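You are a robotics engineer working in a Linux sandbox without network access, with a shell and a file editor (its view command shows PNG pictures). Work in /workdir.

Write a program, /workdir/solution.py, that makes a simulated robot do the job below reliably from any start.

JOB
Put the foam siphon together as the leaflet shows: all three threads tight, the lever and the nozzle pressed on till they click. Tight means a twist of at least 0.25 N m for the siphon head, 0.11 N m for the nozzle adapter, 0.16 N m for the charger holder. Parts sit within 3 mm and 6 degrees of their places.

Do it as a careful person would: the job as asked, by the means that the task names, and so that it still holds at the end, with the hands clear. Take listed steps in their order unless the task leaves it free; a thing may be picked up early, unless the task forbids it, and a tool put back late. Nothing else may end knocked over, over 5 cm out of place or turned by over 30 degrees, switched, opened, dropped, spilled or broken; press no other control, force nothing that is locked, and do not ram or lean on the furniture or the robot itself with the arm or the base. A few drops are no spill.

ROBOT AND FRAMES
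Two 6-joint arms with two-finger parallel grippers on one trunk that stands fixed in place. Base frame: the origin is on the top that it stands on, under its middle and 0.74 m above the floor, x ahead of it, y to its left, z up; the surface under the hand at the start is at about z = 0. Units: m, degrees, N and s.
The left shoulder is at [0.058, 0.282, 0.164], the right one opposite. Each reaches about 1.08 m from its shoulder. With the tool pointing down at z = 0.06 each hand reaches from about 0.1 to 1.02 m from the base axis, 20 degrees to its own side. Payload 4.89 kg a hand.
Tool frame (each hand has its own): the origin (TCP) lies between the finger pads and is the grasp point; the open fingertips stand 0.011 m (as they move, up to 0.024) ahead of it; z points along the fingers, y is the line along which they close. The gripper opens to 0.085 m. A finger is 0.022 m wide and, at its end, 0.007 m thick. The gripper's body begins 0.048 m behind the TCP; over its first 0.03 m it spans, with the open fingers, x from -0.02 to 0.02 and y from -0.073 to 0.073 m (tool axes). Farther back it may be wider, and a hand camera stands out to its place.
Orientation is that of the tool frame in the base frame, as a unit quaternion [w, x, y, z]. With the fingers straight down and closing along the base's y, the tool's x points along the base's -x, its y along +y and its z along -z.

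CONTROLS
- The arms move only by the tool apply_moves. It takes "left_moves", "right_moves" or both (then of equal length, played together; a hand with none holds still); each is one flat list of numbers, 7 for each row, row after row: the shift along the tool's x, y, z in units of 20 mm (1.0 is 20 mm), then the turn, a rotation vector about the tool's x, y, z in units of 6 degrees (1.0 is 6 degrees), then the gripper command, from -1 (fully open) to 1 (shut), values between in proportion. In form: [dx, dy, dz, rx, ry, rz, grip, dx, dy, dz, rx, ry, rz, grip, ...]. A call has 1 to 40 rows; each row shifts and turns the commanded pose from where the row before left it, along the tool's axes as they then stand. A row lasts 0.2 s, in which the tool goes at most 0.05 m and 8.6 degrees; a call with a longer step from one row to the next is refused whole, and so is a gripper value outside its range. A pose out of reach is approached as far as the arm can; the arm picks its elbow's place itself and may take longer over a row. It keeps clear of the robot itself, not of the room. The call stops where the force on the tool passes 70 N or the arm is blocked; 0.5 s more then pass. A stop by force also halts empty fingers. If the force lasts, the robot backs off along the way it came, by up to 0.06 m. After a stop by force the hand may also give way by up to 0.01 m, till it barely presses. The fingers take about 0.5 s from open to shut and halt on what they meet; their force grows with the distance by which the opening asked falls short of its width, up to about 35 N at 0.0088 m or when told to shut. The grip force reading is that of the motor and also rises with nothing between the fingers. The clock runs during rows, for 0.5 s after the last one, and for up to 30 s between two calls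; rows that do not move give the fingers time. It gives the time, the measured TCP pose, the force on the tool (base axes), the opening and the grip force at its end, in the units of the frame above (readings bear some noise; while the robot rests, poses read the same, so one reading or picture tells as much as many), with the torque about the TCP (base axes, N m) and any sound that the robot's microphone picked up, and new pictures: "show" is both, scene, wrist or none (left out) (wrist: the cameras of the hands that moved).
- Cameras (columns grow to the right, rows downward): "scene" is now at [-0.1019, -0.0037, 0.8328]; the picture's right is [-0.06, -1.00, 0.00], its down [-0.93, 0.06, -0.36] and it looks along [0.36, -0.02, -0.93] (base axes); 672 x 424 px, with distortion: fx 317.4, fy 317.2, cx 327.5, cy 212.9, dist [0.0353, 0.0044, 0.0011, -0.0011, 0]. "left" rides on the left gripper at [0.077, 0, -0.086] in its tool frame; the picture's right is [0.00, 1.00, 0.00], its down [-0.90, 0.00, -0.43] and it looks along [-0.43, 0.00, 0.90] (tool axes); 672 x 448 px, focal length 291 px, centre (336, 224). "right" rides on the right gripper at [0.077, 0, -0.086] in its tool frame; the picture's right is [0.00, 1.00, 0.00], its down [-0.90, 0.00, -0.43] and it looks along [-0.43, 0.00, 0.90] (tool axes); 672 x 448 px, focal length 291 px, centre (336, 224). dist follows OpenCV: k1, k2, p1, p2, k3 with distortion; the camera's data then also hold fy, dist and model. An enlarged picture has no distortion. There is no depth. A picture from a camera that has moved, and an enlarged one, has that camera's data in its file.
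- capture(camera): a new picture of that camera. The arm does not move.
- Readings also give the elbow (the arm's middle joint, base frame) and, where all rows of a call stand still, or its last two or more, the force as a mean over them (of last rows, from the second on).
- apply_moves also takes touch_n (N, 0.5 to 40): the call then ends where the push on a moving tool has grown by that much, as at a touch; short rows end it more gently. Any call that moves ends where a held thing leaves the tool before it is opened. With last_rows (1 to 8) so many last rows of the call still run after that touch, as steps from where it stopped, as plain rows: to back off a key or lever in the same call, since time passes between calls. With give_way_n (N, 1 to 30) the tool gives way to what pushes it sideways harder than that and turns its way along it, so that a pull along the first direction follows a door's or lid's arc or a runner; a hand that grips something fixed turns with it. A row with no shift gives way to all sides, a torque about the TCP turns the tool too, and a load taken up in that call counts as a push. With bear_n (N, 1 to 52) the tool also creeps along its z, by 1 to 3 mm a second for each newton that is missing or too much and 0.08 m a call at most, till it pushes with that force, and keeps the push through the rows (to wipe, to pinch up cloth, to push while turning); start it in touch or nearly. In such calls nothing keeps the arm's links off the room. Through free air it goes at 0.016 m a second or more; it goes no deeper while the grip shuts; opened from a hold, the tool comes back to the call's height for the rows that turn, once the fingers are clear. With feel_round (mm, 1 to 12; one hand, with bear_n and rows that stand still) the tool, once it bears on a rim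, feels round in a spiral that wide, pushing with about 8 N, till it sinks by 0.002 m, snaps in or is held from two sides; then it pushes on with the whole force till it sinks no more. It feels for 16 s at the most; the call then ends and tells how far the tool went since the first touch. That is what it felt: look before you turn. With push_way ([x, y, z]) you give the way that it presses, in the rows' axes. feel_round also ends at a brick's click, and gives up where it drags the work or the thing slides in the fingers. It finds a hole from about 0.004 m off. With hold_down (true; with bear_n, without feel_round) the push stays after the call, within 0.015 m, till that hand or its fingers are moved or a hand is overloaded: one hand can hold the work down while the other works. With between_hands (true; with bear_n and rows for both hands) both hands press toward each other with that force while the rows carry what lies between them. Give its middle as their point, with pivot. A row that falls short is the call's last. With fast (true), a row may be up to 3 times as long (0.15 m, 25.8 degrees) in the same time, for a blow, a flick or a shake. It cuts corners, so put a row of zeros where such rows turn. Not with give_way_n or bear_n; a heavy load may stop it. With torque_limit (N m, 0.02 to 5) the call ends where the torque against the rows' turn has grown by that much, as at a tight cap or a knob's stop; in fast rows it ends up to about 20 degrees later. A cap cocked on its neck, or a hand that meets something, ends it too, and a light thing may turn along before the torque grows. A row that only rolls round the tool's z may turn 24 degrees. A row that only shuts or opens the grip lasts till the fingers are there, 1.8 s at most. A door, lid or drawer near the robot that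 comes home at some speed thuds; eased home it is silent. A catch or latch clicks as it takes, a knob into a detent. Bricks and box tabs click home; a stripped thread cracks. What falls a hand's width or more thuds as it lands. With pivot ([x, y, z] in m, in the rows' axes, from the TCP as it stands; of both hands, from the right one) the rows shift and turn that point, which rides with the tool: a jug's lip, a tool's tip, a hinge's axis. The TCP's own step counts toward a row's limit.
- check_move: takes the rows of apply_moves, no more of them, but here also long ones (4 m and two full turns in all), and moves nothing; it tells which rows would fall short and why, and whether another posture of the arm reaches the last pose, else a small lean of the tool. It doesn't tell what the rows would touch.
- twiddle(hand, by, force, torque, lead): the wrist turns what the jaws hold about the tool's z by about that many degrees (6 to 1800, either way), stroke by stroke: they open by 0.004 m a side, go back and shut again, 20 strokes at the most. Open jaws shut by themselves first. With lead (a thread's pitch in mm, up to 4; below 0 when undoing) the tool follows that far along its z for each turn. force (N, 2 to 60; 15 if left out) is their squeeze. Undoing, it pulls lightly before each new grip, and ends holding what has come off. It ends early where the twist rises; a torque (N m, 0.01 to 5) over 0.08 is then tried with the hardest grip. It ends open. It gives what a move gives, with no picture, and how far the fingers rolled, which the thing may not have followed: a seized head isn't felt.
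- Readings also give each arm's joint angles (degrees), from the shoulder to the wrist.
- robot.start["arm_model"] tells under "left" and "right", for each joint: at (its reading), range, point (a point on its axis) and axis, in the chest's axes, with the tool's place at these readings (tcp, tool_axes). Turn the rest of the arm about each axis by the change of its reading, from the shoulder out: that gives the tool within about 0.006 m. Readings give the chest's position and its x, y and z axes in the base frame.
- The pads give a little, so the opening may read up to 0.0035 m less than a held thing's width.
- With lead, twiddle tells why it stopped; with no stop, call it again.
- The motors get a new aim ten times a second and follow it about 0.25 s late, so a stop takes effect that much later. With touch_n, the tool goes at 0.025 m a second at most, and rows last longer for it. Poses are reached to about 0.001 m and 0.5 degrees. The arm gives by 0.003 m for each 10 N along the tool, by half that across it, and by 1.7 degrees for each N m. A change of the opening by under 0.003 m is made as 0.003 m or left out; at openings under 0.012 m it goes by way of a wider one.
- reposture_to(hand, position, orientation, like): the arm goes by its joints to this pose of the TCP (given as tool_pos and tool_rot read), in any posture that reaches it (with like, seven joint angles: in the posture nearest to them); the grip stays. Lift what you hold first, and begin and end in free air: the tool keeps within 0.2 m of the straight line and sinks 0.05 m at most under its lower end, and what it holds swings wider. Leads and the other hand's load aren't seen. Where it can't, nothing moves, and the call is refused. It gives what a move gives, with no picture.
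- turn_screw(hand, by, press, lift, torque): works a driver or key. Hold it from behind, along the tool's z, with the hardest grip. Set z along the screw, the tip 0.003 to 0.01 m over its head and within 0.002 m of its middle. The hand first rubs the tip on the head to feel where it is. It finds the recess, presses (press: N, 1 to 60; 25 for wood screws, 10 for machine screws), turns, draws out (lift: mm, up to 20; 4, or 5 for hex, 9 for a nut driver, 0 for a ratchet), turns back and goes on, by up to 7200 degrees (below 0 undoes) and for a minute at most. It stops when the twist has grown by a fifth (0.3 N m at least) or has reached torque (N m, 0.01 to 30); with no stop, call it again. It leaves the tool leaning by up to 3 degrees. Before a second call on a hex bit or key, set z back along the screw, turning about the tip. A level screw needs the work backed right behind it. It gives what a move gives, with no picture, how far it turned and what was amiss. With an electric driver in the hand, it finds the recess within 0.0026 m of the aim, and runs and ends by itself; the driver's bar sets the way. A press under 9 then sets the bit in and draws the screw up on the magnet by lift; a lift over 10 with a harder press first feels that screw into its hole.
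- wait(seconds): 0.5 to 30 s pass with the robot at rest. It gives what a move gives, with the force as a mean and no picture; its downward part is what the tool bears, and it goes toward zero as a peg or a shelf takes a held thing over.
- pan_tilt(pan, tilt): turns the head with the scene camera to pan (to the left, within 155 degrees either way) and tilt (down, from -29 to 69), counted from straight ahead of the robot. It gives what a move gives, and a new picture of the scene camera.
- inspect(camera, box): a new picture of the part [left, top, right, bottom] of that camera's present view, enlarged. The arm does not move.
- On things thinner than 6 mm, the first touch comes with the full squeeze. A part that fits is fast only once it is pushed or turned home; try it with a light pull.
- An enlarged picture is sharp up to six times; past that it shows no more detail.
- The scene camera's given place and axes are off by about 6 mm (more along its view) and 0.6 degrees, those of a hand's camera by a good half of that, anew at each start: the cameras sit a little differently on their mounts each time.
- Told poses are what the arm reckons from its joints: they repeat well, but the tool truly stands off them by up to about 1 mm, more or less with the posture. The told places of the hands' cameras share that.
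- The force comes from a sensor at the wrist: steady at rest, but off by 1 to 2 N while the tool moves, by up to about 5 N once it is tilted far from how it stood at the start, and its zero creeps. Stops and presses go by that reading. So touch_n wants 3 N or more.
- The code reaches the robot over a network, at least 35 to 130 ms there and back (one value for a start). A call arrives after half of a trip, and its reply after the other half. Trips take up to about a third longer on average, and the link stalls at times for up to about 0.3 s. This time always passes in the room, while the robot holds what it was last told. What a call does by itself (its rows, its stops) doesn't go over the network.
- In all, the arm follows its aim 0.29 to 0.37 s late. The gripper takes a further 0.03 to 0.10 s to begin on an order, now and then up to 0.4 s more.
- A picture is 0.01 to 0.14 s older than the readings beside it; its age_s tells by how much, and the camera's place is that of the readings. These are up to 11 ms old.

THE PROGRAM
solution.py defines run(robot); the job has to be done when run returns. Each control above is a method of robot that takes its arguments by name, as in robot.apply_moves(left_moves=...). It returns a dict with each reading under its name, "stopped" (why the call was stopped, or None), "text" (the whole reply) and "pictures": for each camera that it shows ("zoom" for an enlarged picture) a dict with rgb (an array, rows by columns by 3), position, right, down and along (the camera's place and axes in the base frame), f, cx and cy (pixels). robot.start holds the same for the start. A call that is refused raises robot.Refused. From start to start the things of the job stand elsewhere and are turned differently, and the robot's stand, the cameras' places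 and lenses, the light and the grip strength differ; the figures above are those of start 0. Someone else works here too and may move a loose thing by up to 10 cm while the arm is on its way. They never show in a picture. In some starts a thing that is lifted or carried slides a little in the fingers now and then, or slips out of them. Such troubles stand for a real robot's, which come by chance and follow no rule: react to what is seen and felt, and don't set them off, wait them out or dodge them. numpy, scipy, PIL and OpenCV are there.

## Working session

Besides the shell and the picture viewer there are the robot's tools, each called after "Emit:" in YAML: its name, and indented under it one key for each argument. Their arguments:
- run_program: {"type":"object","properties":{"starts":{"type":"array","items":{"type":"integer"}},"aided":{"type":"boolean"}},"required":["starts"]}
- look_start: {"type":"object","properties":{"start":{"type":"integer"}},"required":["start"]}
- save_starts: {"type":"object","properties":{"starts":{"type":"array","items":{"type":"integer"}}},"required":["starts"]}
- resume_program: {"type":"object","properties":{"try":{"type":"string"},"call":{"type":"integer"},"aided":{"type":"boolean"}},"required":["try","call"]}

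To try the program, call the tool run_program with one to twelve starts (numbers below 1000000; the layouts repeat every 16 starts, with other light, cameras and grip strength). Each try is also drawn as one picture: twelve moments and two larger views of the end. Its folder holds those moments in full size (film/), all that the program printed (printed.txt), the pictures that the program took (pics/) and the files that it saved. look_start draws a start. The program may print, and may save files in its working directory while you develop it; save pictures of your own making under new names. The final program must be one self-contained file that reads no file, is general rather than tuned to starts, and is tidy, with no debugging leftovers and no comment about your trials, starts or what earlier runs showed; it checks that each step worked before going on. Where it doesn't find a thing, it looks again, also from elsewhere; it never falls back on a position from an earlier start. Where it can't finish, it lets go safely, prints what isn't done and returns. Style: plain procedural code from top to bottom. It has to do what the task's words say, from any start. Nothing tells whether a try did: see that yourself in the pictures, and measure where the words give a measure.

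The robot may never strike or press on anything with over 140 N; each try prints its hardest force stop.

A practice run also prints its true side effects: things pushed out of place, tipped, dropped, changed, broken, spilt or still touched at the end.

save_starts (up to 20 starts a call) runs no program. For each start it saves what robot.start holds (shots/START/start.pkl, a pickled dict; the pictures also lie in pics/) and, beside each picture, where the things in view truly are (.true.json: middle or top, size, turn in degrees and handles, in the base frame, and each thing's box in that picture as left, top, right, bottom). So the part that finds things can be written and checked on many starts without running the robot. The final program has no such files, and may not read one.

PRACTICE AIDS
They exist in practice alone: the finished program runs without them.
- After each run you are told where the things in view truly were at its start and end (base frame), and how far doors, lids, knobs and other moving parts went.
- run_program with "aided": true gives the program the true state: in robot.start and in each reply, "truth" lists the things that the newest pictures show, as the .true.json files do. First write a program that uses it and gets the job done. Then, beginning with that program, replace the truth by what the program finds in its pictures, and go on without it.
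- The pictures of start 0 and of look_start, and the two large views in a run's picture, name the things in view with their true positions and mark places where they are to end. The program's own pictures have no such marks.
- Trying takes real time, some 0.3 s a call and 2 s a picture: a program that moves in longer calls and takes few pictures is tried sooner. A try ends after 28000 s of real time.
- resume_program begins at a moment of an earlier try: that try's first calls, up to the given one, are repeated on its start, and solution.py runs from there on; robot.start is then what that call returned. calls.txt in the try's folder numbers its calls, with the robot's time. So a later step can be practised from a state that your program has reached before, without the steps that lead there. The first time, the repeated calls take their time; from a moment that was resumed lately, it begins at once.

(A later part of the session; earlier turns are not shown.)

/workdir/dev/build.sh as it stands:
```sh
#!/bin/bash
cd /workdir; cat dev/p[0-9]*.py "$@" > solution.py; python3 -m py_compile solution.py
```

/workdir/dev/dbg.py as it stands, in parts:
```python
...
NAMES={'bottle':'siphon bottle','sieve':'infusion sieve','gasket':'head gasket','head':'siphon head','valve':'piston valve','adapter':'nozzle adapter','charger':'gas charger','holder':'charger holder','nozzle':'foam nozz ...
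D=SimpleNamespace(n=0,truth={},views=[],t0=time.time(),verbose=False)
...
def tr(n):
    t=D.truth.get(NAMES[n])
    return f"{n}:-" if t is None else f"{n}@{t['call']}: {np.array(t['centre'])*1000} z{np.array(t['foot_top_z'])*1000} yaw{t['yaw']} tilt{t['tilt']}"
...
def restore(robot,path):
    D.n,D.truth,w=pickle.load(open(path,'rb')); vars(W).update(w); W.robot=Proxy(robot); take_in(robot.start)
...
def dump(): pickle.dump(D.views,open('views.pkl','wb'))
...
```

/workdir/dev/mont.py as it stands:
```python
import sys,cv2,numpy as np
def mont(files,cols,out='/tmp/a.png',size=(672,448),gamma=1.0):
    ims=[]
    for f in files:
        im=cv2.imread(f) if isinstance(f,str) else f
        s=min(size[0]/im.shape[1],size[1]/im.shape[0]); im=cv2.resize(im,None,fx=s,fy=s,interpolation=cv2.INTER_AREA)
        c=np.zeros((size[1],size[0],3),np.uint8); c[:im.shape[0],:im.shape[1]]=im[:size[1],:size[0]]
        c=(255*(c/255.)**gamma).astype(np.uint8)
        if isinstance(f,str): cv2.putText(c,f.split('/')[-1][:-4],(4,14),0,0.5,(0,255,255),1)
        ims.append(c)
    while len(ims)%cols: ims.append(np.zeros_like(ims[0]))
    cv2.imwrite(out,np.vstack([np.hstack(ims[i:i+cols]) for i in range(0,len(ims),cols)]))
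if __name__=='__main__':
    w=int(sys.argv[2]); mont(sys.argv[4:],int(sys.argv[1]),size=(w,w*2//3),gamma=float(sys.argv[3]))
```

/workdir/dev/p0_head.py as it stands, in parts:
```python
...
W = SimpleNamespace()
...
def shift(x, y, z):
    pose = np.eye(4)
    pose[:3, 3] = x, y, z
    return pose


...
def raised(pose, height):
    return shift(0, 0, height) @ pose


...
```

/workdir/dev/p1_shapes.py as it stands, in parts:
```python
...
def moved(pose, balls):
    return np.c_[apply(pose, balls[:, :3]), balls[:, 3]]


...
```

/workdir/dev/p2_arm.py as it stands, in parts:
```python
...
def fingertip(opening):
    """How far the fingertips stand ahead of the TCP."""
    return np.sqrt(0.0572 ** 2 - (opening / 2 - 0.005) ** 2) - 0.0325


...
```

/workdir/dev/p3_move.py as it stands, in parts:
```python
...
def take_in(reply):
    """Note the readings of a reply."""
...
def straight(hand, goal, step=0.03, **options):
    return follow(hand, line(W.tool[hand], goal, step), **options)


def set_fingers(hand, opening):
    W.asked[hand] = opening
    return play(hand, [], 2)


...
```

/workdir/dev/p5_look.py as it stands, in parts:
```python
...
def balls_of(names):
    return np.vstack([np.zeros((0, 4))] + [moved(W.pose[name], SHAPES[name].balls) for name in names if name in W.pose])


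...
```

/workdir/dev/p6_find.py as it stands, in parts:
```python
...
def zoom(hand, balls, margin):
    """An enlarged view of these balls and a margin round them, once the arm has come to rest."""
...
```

Emit:
resume_program:
  try: "016_start0"
  call: 87
  aided: true

```text
start 0: the program ran to its end; ended at 246 s after 50 calls; force stops 0; side effects: none; picture: runs/019_start0/film.png
truly, at the start (base frame, m): siphon bottle middle [0.295, 0.043, 0.073], turned -170.0 degrees; infusion sieve middle [0.38, 0.203, 0.018], turned -84.0 degrees; head gasket middle [0.24, 0.15, 0.023], turned 90.0 degrees; piston valve middle [0.178, 0.19, 0.012], turned 179.0 degrees; gas charger middle [0.144, -0.162, 0.033], turned 38.0 degrees; siphon head middle [0.087, 0.148, 0.028], turned 38.0 degrees; nozzle adapter middle [0.205, -0.216, 0.011], turned 28.0 degrees; siphon lever middle [0.406, 0.116, 0.008], turned -36.0 degrees; charger holder middle [0.161, 0.053, 0.015], turned -117.0 degrees; foam nozzle middle [0.111, -0.018, 0.008], turned 63.0 degrees; siphon leaflet middle [0.587, 0.032, 0.133], turned -90.0 degrees; gun valve middle [0.347, -0.401, 0.029], turned 90.0 degrees
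truly, at the end (base frame, m): siphon bottle middle [0.295, 0.043, 0.073], turned -170.0 degrees; head gasket middle [0.239, 0.148, 0.022], turned 74.0 degrees; piston valve middle [0.178, 0.19, 0.012], turned 179.0 degrees; siphon head middle [0.087, 0.148, 0.028], turned 38.0 degrees; siphon lever middle [0.406, 0.116, 0.008], turned -36.0 degrees; sieve rack middle [0.279, 0.195, 0.017], turned -90.0 degrees; siphon leaflet middle [0.587, 0.032, 0.133], turned -90.0 degrees
[90] ask 0.0425 0.001 right p=[240.3 149.4  32.4] F=[-0.5, -0.9, 0.7] M=[0.1, -0.07, 0.02] o=44.1 g=4.5 
[93] up right p=[240.6 149.8  37. ] F=[-0.3, 0.0, -0.1] M=[-0.02, -0.02, 0.02] o=44.5 g=4.8 
gasket@93: [241. 150.  25.] z[21. 28.] yaw91.0 tilt2
[96] up right p=[240.5 149.8  40.9] F=[-0.3, 0.2, 0.2] M=[-0.06, -0.02, 0.0] o=44.5 g=5.1 
gasket@96: [241. 150.  25.] z[21. 28.] yaw91.0 tilt2
[100] ask 0.04 0.004 right p=[239.7 149.9  33. ] F=[-0.4, -0.1, 1.0] M=[-0.01, -0.02, 0.03] o=44.1 g=12.0 
[103] up right p=[239.7 149.9  37.5] F=[-0.2, -0.5, 0.0] M=[0.03, -0.01, 0.01] o=44.5 g=12.6 
gasket@103: [240. 151.  25.] z[21. 29.] yaw91.0 tilt3
[106] up right p=[239.8 149.8  41.3] F=[0.2, -0.2, 0.3] M=[0.01, 0.05, 0.02] o=44.1 g=11.4 
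gasket@106: [240. 151.  25.] z[22. 29.] yaw91.0 tilt3
[110] ask 0.034 0.001 right p=[240.6 149.3  32.9] F=[0.5, 0.1, 1.3] M=[-0.02, 0.01, 0.02] o=44.5 g=30.2 
[113] up right p=[240.  149.5  37.4] F=[-0.2, 0.1, 0.7] M=[-0.05, -0.01, 0.02] o=44.1 g=32.6 
gasket@113: [240. 150.  25.] z[21. 30.] yaw88.0 tilt3
[116] up right p=[240.  149.4  41.3] F=[0.0, -0.1, 0.0] M=[-0.01, 0.01, 0.01] o=41.6 g=20.3 
gasket@116: [240. 150.  25.] z[22. 29.] yaw88.0 tilt2
[120] ask 0 0.001 right p=[240.4 150.   32.8] F=[0.1, -0.5, 1.0] M=[0.04, 0.02, 0.01] o=44.5 g=35.0 
[123] up right p=[240.2 149.9  36.9] F=[-0.3, -0.2, 0.1] M=[0.0, 0.0, 0.01] o=43.1 g=35.3 
gasket@123: [240. 150.  26.] z[21. 30.] yaw87.0 tilt4
[126] up right p=[240.  149.8  40.7] F=[-0.5, -0.3, -1.7] M=[-0.02, 0.0, 0.01] o=33.6 g=34.7 
gasket@126: [240. 150.  27.] z[23. 31.] yaw86.0 tilt3
[130] ask 0 0.01 right p=[239.9 150.   32.8] F=[-0.1, -0.6, 0.5] M=[0.08, -0.02, 0.04] o=44.1 g=34.9 
[133] up right p=[239.9 149.9  37.1] F=[0.2, -0.7, 0.0] M=[0.07, 0.04, 0.02] o=44.1 g=34.7 
gasket@133: [240. 150.  25.] z[22. 29.] yaw84.0 tilt2
[136] up right p=[240.1 150.3  44.5] F=[0.1, 0.4, 6.1] M=[0.03, 0.2, 0.13] o=25.6 g=34.3 
gasket@136: [239. 148.  28.] z[25. 30.] yaw75.0 tilt0
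```

```bash
cd /workdir; P=$(ls -d runs/*_start0 | tail -1)/pics; python3 dev/mont.py 3 560 0.55 $(ls $P/*zoom.png | tail -6)
```

```text
(no output)
```

View /tmp/a.png

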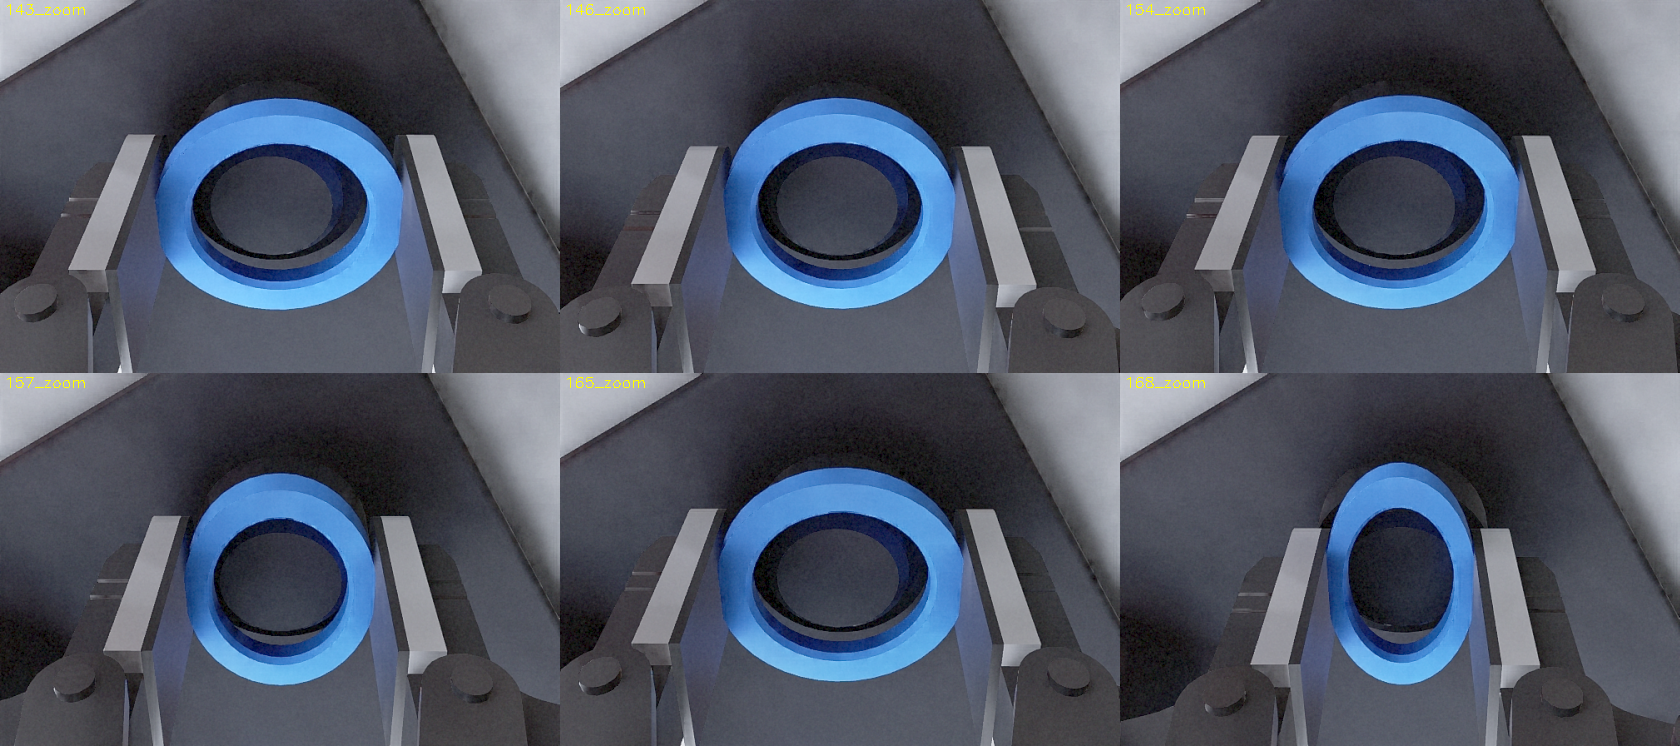

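```bash
cd /workdir; cat > dev/t1.py <<'E'
def run(robot):
    try: run1(robot)
    finally: dump()
def run1(robot):
    restore(robot,'/workdir/runs/012_start0/state_sieve.pkl'); D.n=87
    h='right'; W.asked[h]=.0582; n='gasket'; down=raised(W.tool[h],-.007)
    B=balls_of([n])
    for ask,step in ((.0437,.001),(.0432,.03),(.0425,.03),(.040,.03),(.036,.03),(.036,.01),(.036,.004)):
        set_fingers(h,.058); straight(h,down,step=.004)
        set_fingers(h,ask); o=W.opening[h]; g=W.reply[h+'_gripper_force']
        straight(h,raised(W.tool[h],.0299),step=step); s=W.reply['stopped']; zoom(h,moved(shift(0,0,.02),B),.025)
        print(f"ask {ask} step {step} o {o*1000:.1f} g {g} -> {W.opening[h]*1000:.1f} g {W.reply[h+'_gripper_force']} tip {1000*(W.tool[h][2,3]-fingertip(W.opening[h])):.1f}",bool(s),tr(n))
        c=D.truth[NAMES[n]]['centre'][2]
        if c>.03:
            set_fingers(h,.041); zoom(h,moved(shift(0,0,.02),B),.025); print('   relaxed',W.opening[h],W.reply[h+'_gripper_force'],tr(n))
            c=D.truth[NAMES[n]]['centre'][2]
            if c>.03: straight(h,raised(W.tool[h],.024-c),step=.003)
E
dev/build.sh dev/dbg.py dev/t1.py
```

```text
(no output)
```

Emit:
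resume_program:
  try: "016_start0"
  call: 87
  aided: true

```text
start 0: the program ran to its end; ended at 256 s after 54 calls; force stops 0; side effects: fs gasket is still touched; picture: runs/020_start0/film.png
truly, at the start (base frame, m): siphon bottle middle [0.295, 0.043, 0.073], turned -170.0 degrees; infusion sieve middle [0.38, 0.203, 0.018], turned -84.0 degrees; head gasket middle [0.24, 0.15, 0.023], turned 90.0 degrees; piston valve middle [0.178, 0.19, 0.012], turned 179.0 degrees; gas charger middle [0.144, -0.162, 0.033], turned 38.0 degrees; siphon head middle [0.087, 0.148, 0.028], turned 38.0 degrees; nozzle adapter middle [0.205, -0.216, 0.011], turned 28.0 degrees; siphon lever middle [0.406, 0.116, 0.008], turned -36.0 degrees; charger holder middle [0.161, 0.053, 0.015], turned -117.0 degrees; foam nozzle middle [0.111, -0.018, 0.008], turned 63.0 degrees; siphon leaflet middle [0.587, 0.032, 0.133], turned -90.0 degrees; gun valve middle [0.347, -0.401, 0.029], turned 90.0 degrees
truly, at the end (base frame, m): siphon bottle middle [0.295, 0.043, 0.073], turned -170.0 degrees; head gasket middle [0.238, 0.147, 0.029], turned 118.0 degrees; piston valve middle [0.178, 0.19, 0.012], turned 179.0 degrees; siphon head middle [0.087, 0.148, 0.028], turned 38.0 degrees; siphon lever middle [0.406, 0.116, 0.008], turned -36.0 degrees; sieve rack middle [0.273, 0.19, 0.017], turned -89.0 degrees; siphon leaflet middle [0.587, 0.032, 0.133], turned -90.0 degrees
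ask 0.0437 step 0.001 o 44.5 g 0.1 -> 44.5 g 0.0 tip 40.7 False gasket@93: [240. 150.  45.] z[42. 48.] yaw93.0 tilt1
   relaxed 0.0412 0.0 gasket@96: [241. 150.  22.] z[19. 25.] yaw94.0 tilt1
ask 0.0432 step 0.03 o 44.5 g 1.9 -> 43.5 g 0.3 tip 40.4 False gasket@102: [240. 150.  48.] z[44. 52.] yaw94.0 tilt3
   relaxed 0.0405 0.1 gasket@105: [243. 146.  21.] z[ 4. 38.] yaw90.0 tilt29
ask 0.0425 step 0.03 o 42.4 g 0.0 -> 42.4 g 0.1 tip 40.5 False gasket@111: [259. 146.  29.] z[ 2. 57.] yaw60.0 tilt90
ask 0.04 step 0.03 o 40.5 g 0.1 -> 40.5 g 0.0 tip 40.6 False gasket@117: [258. 147.  30.] z[ 2. 57.] yaw59.0 tilt90
ask 0.036 step 0.03 o 38.8 g 6.7 -> 38.4 g 5.5 tip 39.9 False gasket@123: [259. 149.  57.] z[33. 82.] yaw58.0 tilt88
   relaxed 0.0412 0.1 gasket@126: [240. 142.  21.] z[ 5. 36.] yaw97.0 tilt28
ask 0.036 step 0.01 o 41.2 g 14.0 -> 40.9 g 16.2 tip 40.9 False gasket@132: [239. 146.  52.] z[35. 70.] yaw88.0 tilt29
   relaxed 0.0416 0.0 gasket@135: [241. 147.  21.] z[ 8. 33.] yaw111.0 tilt28
ask 0.036 step 0.004 o 43.1 g 20.7 -> 36.5 g 0.7 tip 24.7 True gasket@141: [238. 147.  29.] z[15. 42.] yaw118.0 tilt26
```

```bash
cd /workdir
cat > dev/t1.py <<'E'
def run(robot):
    try: run1(robot)
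    finally: dump()
def run1(robot):
    restore(robot,'/workdir/runs/012_start0/state_sieve.pkl'); D.n=87
    h='right'; W.asked[h]=.0582; n='gasket'; down=raised(W.tool[h],-.0075)
    B=balls_of([n]); z=lambda: np.mean(D.truth[NAMES[n]]['foot_top_z'])*1000
    for ask,step in ((.0440,.003),(.0437,.003),(.0434,.003),(.0431,.003),(.0428,.003),(.0437,.013),(.0434,.013),(.0431,.013),(.0428,.013),(.0422,.013)):
        set_fingers(h,.058); straight(h,down,step=.004)
        set_fingers(h,ask); o=W.opening[h]; g=W.reply[h+'_gripper_force']; z0=W.tool[h][2,3]
        straight(h,raised(W.tool[h],.0119),step=step); s=W.reply['stopped']; zoom(h,moved(shift(0,0,.005),B),.015); a=z()
        take_in(W.robot.wait(seconds=3)); zoom(h,moved(shift(0,0,.005),B),.015); b=z()
        print(f"ask {ask} step {step} o {o*1000:.1f} g {g} -> {W.opening[h]*1000:.1f} g {W.reply[h+'_gripper_force']} slid {(W.tool[h][2,3]-z0)*1000-a+22.5:.1f} then {a-b:.1f}",bool(s),tr(n))
        straight(h,raised(W.tool[h],.0235-b/1000),step=.003)
        if D.truth[NAMES[n]]['tilt']>12: break
E
dev/build.sh dev/dbg.py dev/t1.py
```

```text
(no output)
```

Emit:
resume_program:
  try: "016_start0"
  call: 87
  aided: true

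```text
start 0: the program ran to its end; ended at 201 s after 10 calls; force stops 0; side effects: none; picture: runs/021_start0/film.png
truly, at the start (base frame, m): siphon bottle middle [0.295, 0.043, 0.073], turned -170.0 degrees; infusion sieve middle [0.38, 0.203, 0.018], turned -84.0 degrees; head gasket middle [0.24, 0.15, 0.023], turned 90.0 degrees; piston valve middle [0.178, 0.19, 0.012], turned 179.0 degrees; gas charger middle [0.144, -0.162, 0.033], turned 38.0 degrees; siphon head middle [0.087, 0.148, 0.028], turned 38.0 degrees; nozzle adapter middle [0.205, -0.216, 0.011], turned 28.0 degrees; siphon lever middle [0.406, 0.116, 0.008], turned -36.0 degrees; charger holder middle [0.161, 0.053, 0.015], turned -117.0 degrees; foam nozzle middle [0.111, -0.018, 0.008], turned 63.0 degrees; siphon leaflet middle [0.587, 0.032, 0.133], turned -90.0 degrees; gun valve middle [0.347, -0.401, 0.029], turned 90.0 degrees
truly, at the end (base frame, m): siphon bottle middle [0.295, 0.043, 0.073], turned -170.0 degrees; head gasket middle [0.243, 0.154, 0.021], turned 100.0 degrees; piston valve middle [0.178, 0.19, 0.012], turned 179.0 degrees; siphon head middle [0.087, 0.148, 0.028], turned 38.0 degrees; siphon lever middle [0.406, 0.116, 0.008], turned -36.0 degrees; sieve rack middle [0.28, 0.195, 0.017], turned -90.0 degrees; siphon leaflet middle [0.587, 0.032, 0.133], turned -90.0 degrees
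ask 0.044 step 0.003 o 44.5 g 0.1 -> 44.5 g 0.0 slid 13.2 then 0.0 False gasket@96: [243. 154.  21.] z[ 4. 38.] yaw100.0 tilt28
```

```bash
cd /workdir; ls dev runs; wc -l dev/p*.py dev/dbg.py dev/t1.py dev/off.py; cat dev/build.sh
```

```text
dev:
base.py
build.sh
cache
dbg.py
geo.py
mont.py
off.py
old_sift.py
p0_head.py
p1_shapes.py
p2_arm.py
p3_move.py
p4_camera.py
p5_look.py
p6_find.py
p7_grasp.py
p8_build.py
t1.py
t_survey.py

runs:
002_start0
003_start0
004_start0
005_start0
006_start0
007_start0
007_start1
008_start0
008_start1
008_start2
008_start3
008_start4
008_start5
008_start6
008_start7
009_start10
009_start11
009_start12
009_start13
009_start14
009_start15
009_start8
009_start9
010_start0
011_start0
012_start0
013_start0
014_start0
015_start0
016_start0
017_start0
018_start0
019_start0
020_start0
021_start0
   95 dev/p0_head.py
  115 dev/p1_shapes.py
  106 dev/p2_arm.py
  204 dev/p3_move.py
  213 dev/p4_camera.py
  168 dev/p5_look.py
  100 dev/p6_find.py
  195 dev/p7_grasp.py
  108 dev/p8_build.py
   92 dev/dbg.py
   15 dev/t1.py
   38 dev/off.py
 1449 total
#!/bin/bash
cd /workdir; cat dev/p[0-9]*.py "$@" > solution.py; python3 -m py_compile solution.py
```

```bash
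cd /workdir; cat dev/p0_head.py dev/p1_shapes.py dev/p2_arm.py
```

```text
"""Put the foam siphon together with two arms and their hand cameras."""
import itertools
from types import SimpleNamespace

import cv2
import numpy as np
from scipy.spatial.distance import cdist
from scipy.spatial.transform import Rotation

HANDS = ("left", "right")
SIDE = {"left": 1, "right": -1}
OTHER = {"left": "right", "right": "left"}
UP = np.array([0.0, 0.0, 1.0])
FULL_OPENING = 0.085

# All that is known at present about the robot and the things on the table.
W = SimpleNamespace()


class Trouble(Exception):
    """A step did not work out."""


def attempt(step, *arguments):
    """Try a step and tell whether it worked."""
    try:
        step(*arguments)
    except Trouble as trouble:
        print(f"{step.__name__}: {trouble}")
        return False
    return True


# ---------------------------------------------------------------- poses (4 x 4 matrices)

def turn(axis, degrees):
    c, s = np.cos(np.radians(degrees)), np.sin(np.radians(degrees))
    i, j = {"x": (1, 2), "y": (2, 0), "z": (0, 1)}[axis]
    pose = np.eye(4)
    pose[i, i], pose[i, j], pose[j, i], pose[j, j] = c, -s, s, c
    return pose


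def shift(x, y, z):
    pose = np.eye(4)
    pose[:3, 3] = x, y, z
    return pose


def twist(vector):
    """The pose for a shift (m) followed by a rotation vector (rad)."""
    pose = shift(*vector[:3])
    pose[:3, :3] = cv2.Rodrigues(np.array(vector[3:], float))[0]
    return pose


def untwist(pose):
    return np.r_[pose[:3, 3], Rotation.from_matrix(pose[:3, :3]).as_rotvec()]


def inverse(pose):
    result = np.eye(4)
    result[:3, :3] = pose[:3, :3].T
    result[:3, 3] = -pose[:3, :3].T @ pose[:3, 3]
    return result


def apply(pose, points):
    return np.asarray(points) @ pose[:3, :3].T + pose[:3, 3]


def unit(vectors):
    return vectors / (np.linalg.norm(vectors, axis=-1, keepdims=True) + 1e-12)


def angle(a, b):
    return float(np.degrees(np.arccos(np.clip(unit(a) @ unit(b), -1, 1))))


def heading(vector):
    return float(np.degrees(np.arctan2(vector[1], vector[0])))


def raised(pose, height):
    return shift(0, 0, height) @ pose


def between(a, b, share):
    """The pose that share of the straight way from a to b."""
    return a @ twist(share * untwist(inverse(a) @ b))


DOWN = turn("y", 180)


# ---------------------------------------------------------------- shapes (dimensions in mm)

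CELL = 0.0002


def lathe(profile, at=(0, 0, 0)):
    """A turned solid from the (radius, height) corners of its section, counterclockwise."""
    profile = np.array(profile, float) / 1000
    radius, low, high = profile[:, 0].max(), profile[:, 1].min(), profile[:, 1].max()
    cells = np.zeros((int((high - low) / CELL) + 5, int(radius / CELL) + 3), np.uint8)
    cv2.fillPoly(cells, [np.round((profile - (0, low)) / CELL + (0, 2)).astype(np.int32)], 1)
    return SimpleNamespace(profile=profile, pose=shift(*np.divide(at, 1000)),
                           normals=unit((np.roll(profile, -1, 0) - profile)[:, ::-1] * (1, -1)),
                           box=np.array([(-radius, -radius, low), (radius, radius, high)]),
                           cells=cv2.erode(cells, np.ones((3, 3), np.uint8)) > 0)


def block(low, high, pose=np.eye(4)):
    return SimpleNamespace(profile=None, pose=pose, box=np.array([low, high], float) / 1000)


def rod_balls(a, b, radius):
    """A rod as balls (x, y, z, radius)."""
    count = int(np.linalg.norm(np.subtract(b, a)) / (0.6 * radius)) + 2
    return np.c_[np.linspace(a, b, count), np.full(count, radius)]


def box_balls(low, high, radius):
    """A box as balls that about fill it."""
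    low, high = np.array(low, float), np.array(high, float)
    radius = min(radius, (high - low).min() / 2)
    ticks = [np.linspace(a + 0.7 * radius, b - 0.7 * radius, max(1, round((b - a) / (1.6 * radius))))
             if b - a > 2.4 * radius else [(a + b) / 2] for a, b in zip(low, high)]
    return np.array([(*point, 1.15 * radius) for point in itertools.product(*ticks)])


def moved(pose, balls):
    return np.c_[apply(pose, balls[:, :3]), balls[:, 3]]


def solid_balls(solid):
    """Balls that about fill a solid."""
    if solid.profile is None:
        low, high = solid.box
        thick = max(0.02 * (high - low).max() - (high - low).min() / 2, 0)
        return moved(solid.pose, box_balls(low - thick, high + thick, max(0.008, 0.07 * (high - low).max())))
    balls, (_, _, low), (radius, _, high) = [], *solid.box
    size = min(radius / 2.5, (high - low) / 2)
    heights = low + CELL * np.arange(len(solid.cells))
    for z in np.linspace(low + 0.9 * size, high - 0.9 * size, round((high - low) / size / 1.3)):
        ring = (np.flatnonzero(solid.cells[np.abs(heights - z) < 0.6 * size].any(0)).max() + 2) * CELL - 0.9 * size
        phi = np.linspace(0, 2 * np.pi, max(1, int(5 * ring / size)), endpoint=False)
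        balls += [(ring * np.cos(a), ring * np.sin(a), z, size) for a in phi] + [(0, 0, z, size)]
    return moved(solid.pose, np.array(balls))


def shape(*solids, **facts):
    balls = np.vstack([solid_balls(solid) for solid in solids])
    corners = np.vstack([apply(solid.pose, list(itertools.product(*solid.box.T))) for solid in solids])
    low, high = corners.min(0), corners.max(0)
    return SimpleNamespace(solids=solids, balls=balls, middle=(low + high) / 2, size=(high - low).max(), **facts)


def cup(radius, bore, low, high, x, y):
    return lathe([(0, low), (radius, low), (radius, high), (bore, high), (bore, low + 1), (0, low + 1)], (x, y, 0))


SHAPES = {
    "bottle": shape(lathe([(0, 0), (26, 0), (29, 3), (29, 115.5), (22.5, 130), (22.5, 146), (19.9, 146), (18.9, 145),
                           (18.9, 130), (25, 115.5), (25, 4), (0, 4)])),
    "sieve": shape(lathe([(0, 0), (16, 0), (16, 24), (22, 24), (22, 26.5), (15, 26.5), (15, 36), (11.7, 36),
                          (11.7, 2), (0, 2)])),
    "gasket": shape(lathe([(16.1, 0), (22.1, 0), (22.1, 5), (16.1, 5)])),
    "head": shape(lathe([(23, 0), (29, 0), (29, 32.3), (27.3, 34), (0, 34), (0, 28), (23, 28)]),
                  cup(11.8, 10.3, 34, 56, 15, 0), cup(7, 4.8, 34, 48, -15.3, 0), block((-6, -23.5, 34), (0, -17.5, 42))),
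    "valve": shape(lathe([(0, 0), (2.2, 0), (3.5, 1.3), (3.5, 14), (6.1, 14), (6.1, 22.6), (4.7, 24), (0, 24)])),
    "adapter": shape(lathe([(8.2, 0), (9.7, 0), (10.4, 2.5), (10.4, 24), (7.7, 26), (4, 26), (4, 35), (3, 36), (0, 36),
                            (0, 22), (7.3, 22), (7.3, 1)])),
    "lever": shape(block((-8, -6.5, 0), (8, 6.5, 16)),
                   block((-8, -43, -2.1), (8, 0, 2.1), shift(0, -0.0065, 0.013) @ turn("x", 36))),
    "charger": shape(lathe([(0, 0), (4.3, 0), (4.3, 5), (8.9, 13.7), (8.9, 56), (6.7, 61.6), (3.8, 65), (0, 65)])),
    "holder": shape(lathe([(12.3, 0), (15, 0), (15, 56.8), (9.4, 60), (0, 60), (0, 56), (12.3, 56)])),
    "nozzle": shape(lathe([(4.6, 0), (7.8, 0), (7.8, 28.4), (6.5, 42), (4.4, 42)])),
    "black rack": shape(block((-85, -80, 0), (85, 80, 8)), cup(21, 18, 8, 34, 46, 42), cup(9, 4, 8, 21, -43, -48),
                        lathe([(0, 8), (17, 8), (17, 20), (13, 20), (13, 24), (0, 24)], (45, -40, 0))),
    "white rack": shape(block((-85, -80, 0), (85, 80, 8)), cup(13, 9.5, 8, 36, 52, 44), block((-57, -57, 8), (-43, -43, 24))),
    "blue rack": shape(block((-45, -90, 0), (45, 90, 16))),
    "soda gun": shape(block((-35, -80, 16), (35, 80, 55)), block((55, -120, 0), (300, 120, 80)),
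                      block((-5, 150, 0), (400, 330, 270))),
    "leaflet": shape(block((-210, 0, 0), (210, 3, 278), shift(0, -0.096, 0.003) @ turn("x", -20))),
}

PARTS = ("bottle", "sieve", "gasket", "head", "valve", "adapter", "lever", "charger", "holder", "nozzle")
ON_FOOT, ON_SIDE, ON_TOP = np.eye(4), turn("x", 90), turn("x", 180)
for name, tint, height, rests in (
        ("bottle", "red", 0.05, [ON_FOOT, ON_SIDE]),
        ("sieve", "shiny", 0.028, [ON_FOOT, turn("x", 76), ON_TOP]),
        ("gasket", "blue", 0.02, [ON_FOOT]),
        ("head", "shiny", 0.035, [ON_FOOT, ON_SIDE, turn("y", 160)]),
        ("valve", "white", 0.019, [ON_FOOT, ON_SIDE, ON_TOP]),
        ("adapter", "shiny", 0.014, [ON_SIDE, ON_FOOT]),
        ("lever", "dark", 0.01, [turn("y", 90), turn("y", -90), turn("x", 144), turn("x", -19)]),
        ("charger", "gold", 0.03, [ON_FOOT, ON_SIDE]),
        ("holder", "dark", 0.018, [ON_SIDE, ON_FOOT, ON_TOP]),
        ("nozzle", "green", 0.01, [ON_SIDE, ON_FOOT, ON_TOP]),
        ("black rack", "black", 0.008, [ON_FOOT]),
        ("white rack", "white", 0.008, [ON_FOOT]),
        ("blue rack", "navy", 0.016, [ON_FOOT])):
    SHAPES[name].tint, SHAPES[name].height, SHAPES[name].rests = tint, height, rests

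# The open finger pads in the tool frame, by which a hand's camera is set true.
PADS = shape(*[block((x, min(side * a, side * b), -26.5), (11, max(side * a, side * b), z))
               for side in (1, -1) for x, a, b, z in ((-11, 42.55, 43.8, 11), (7.5, 43.8, 48.9, 7.8))])


# ---------------------------------------------------------------- the arms

LOWEST = np.array([-165.0, -90, 8, -62, 8, -171])
HIGHEST = np.array([165.0, 105, 160, 268, 165, 171])
UPPER_ARM, FOREARM, WRIST_ASIDE, WRIST_AHEAD, WRIST_TO_TCP = 0.425, 0.392, 0.134, 0.1, 0.242


def shoulder(hand):
    return np.array([0.06, SIDE[hand] * 0.42, 0.164])


def link_frames(hand, q):
    s = SIDE[hand]
    base = shift(*shoulder(hand)) @ turn("z", -s * q[0])
    upper = base @ turn("y", q[1])
    fore = upper @ shift(0, 0, UPPER_ARM) @ turn("y", q[2])
    wrist = fore @ shift(0, -s * WRIST_ASIDE, FOREARM) @ turn("y", -q[3])
    flange = wrist @ shift(WRIST_AHEAD, 0, 0) @ turn("x", s * (q[4] - 90))
    return base, upper, fore, wrist, flange @ shift(0, 0, -WRIST_TO_TCP) @ turn("z", s * q[5]) @ DOWN


def joints_for(hand, tool):
    """The joint angles for a pose of the tool with the elbow up, or None if it is out of reach."""
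    s = SIDE[hand]
    wrist = tool[:3, 3] - WRIST_TO_TCP * tool[:3, 2] - shoulder(hand)
    reach = np.hypot(wrist[0], wrist[1])
    if reach < WRIST_ASIDE + 0.02:
        return None
    pan = (heading(wrist) + np.degrees(np.arcsin(s * WRIST_ASIDE / reach)) + 180) % 360 - 180
    local = turn("z", -pan) @ tool
    roll = np.degrees(np.arcsin(np.clip(local[1, 2], -1, 1)))
    pitch = np.degrees(np.arctan2(-local[0, 2], -local[2, 2]))
    x, _, z = apply(turn("z", -pan), wrist) - WRIST_AHEAD * turn("y", pitch)[:3, 0]
    cosine = (x * x + z * z - UPPER_ARM ** 2 - FOREARM ** 2) / (2 * UPPER_ARM * FOREARM)
    if abs(cosine) > 1:
        return None
    elbow = np.arccos(cosine)
    lift = np.degrees(np.arctan2(x, z) - np.arctan2(FOREARM * np.sin(elbow), UPPER_ARM + FOREARM * cosine))
    spin = heading((turn("x", -roll) @ turn("y", -pitch) @ local @ DOWN)[:3, 0])
    elbow = np.degrees(elbow)
    q = np.array([-s * pan, lift, elbow, lift + elbow - pitch, 90 + s * roll, s * spin])
    return q if np.all(q > LOWEST) and np.all(q < HIGHEST) else None


def arm_rods(hand, q):
    """The links as rounded rods (both ends, radius), from the foot to the gripper's body; and the tool."""
    s = SIDE[hand]
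    base, upper, fore, wrist, tool = link_frames(hand, q)
    rods = [(base, (0, 0, -0.16), (0, 0, -0.1), 0.075),
            (base, (0, 0, -0.1), (0, 0, 0.02), 0.062),
            (upper, (0, -s * 0.04, 0), (0, -s * 0.16, 0), 0.064),
            (upper, (0, -s * 0.138, 0), (0, -s * 0.138, UPPER_ARM), 0.052),
            (fore, (0, -s * 0.155, 0), (0, -s * 0.025, 0), 0.062),
            (fore, (0, -s * 0.007, 0), (0, -s * 0.007, FOREARM), 0.042),
            (wrist, (0, s * 0.147, 0), (0, s * 0.01, 0), 0.043),
            (wrist, (-0.015, 0, 0), (0.1, 0, 0), 0.043),
            (tool, (0, 0, -0.262), (0, 0, -0.105), 0.042)]
    ends = np.array([apply(frame, [a, b]) for frame, a, b, _ in rods])
    return ends, np.array([rod[3] for rod in rods]), tool


def fingertip(opening):
    """How far the fingertips stand ahead of the TCP."""
    return np.sqrt(0.0572 ** 2 - (opening / 2 - 0.005) ** 2) - 0.0325


def hand_boxes(opening):
    """Fingers, linkage, palm and camera as boxes (low corner, high corner) in the tool frame."""
    tip, y = fingertip(opening), opening / 2
    finger = [[(-0.011, y, tip - 0.038), (0.011, y + 0.007, tip)],
              [(-0.011, y + 0.007, tip - 0.040), (0.011, y + 0.014, tip - 0.005)],
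              [(-0.019, y, tip - 0.056), (0.019, y + 0.032, tip - 0.038)],
              [(-0.014, 0, -0.092), (0.014, 0.062 + 0.14 * opening, tip - 0.056)]]
    mirrored = [[(a[0], -b[1], a[2]), (b[0], -a[1], b[2])] for a, b in finger]
    return np.array(finger + mirrored + [[(-0.020, -0.043, -0.1), (0.020, 0.043, -0.048)],
                                         [(-0.038, -0.028, -0.1), (0.038, 0.028, -0.078)],
                                         [(-0.059, -0.019, -0.125), (-0.036, 0.019, -0.078)],
                                         [(0.036, -0.014, -0.122), (0.099, 0.014, -0.078)]])


def arm_balls(hand, q, opening):
    ends, radii, tool = arm_rods(hand, q)
    links = [rod_balls(a, b, radius) for (a, b), radius in zip(ends, radii)]
    return np.vstack(links + [moved(tool, box_balls(*box, 0.014)) for box in hand_boxes(opening)])


def gap_to_rods(ends, radii, balls):
    along = ends[:, 1] - ends[:, 0]
    offset = balls[None, :, :3] - ends[:, None, 0]
    share = np.clip(np.einsum("rbi,ri->rb", offset, along) / (along ** 2).sum(1)[:, None], 0, 1)
    offset = offset - share[..., None] * along[:, None]
    return np.sqrt(np.einsum("rbi,rbi->rb", offset, offset)) - radii[:, None] - balls[:, 3]


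def gap_to_boxes(boxes, tool, balls):
    local = apply(inverse(tool), balls[:, :3])[None]
    outside = np.maximum(np.maximum(boxes[:, None, 0] - local, local - boxes[:, None, 1]), 0)
    return np.sqrt(np.einsum("rbi,rbi->rb", outside, outside)) - balls[:, 3]


MAST = np.vstack([box_balls((-0.045, -0.045, 0), (0.045, 0.045, 0.1), 0.025),
                  box_balls((-0.13, -0.026, 0.09), (0.055, 0.026, 0.13), 0.013),
                  rod_balls((0, 0, 0.12), (-0.15, 0, 0.78), 0.023),
                  [(-0.14, 0, 0.82, 0.09)]])
```

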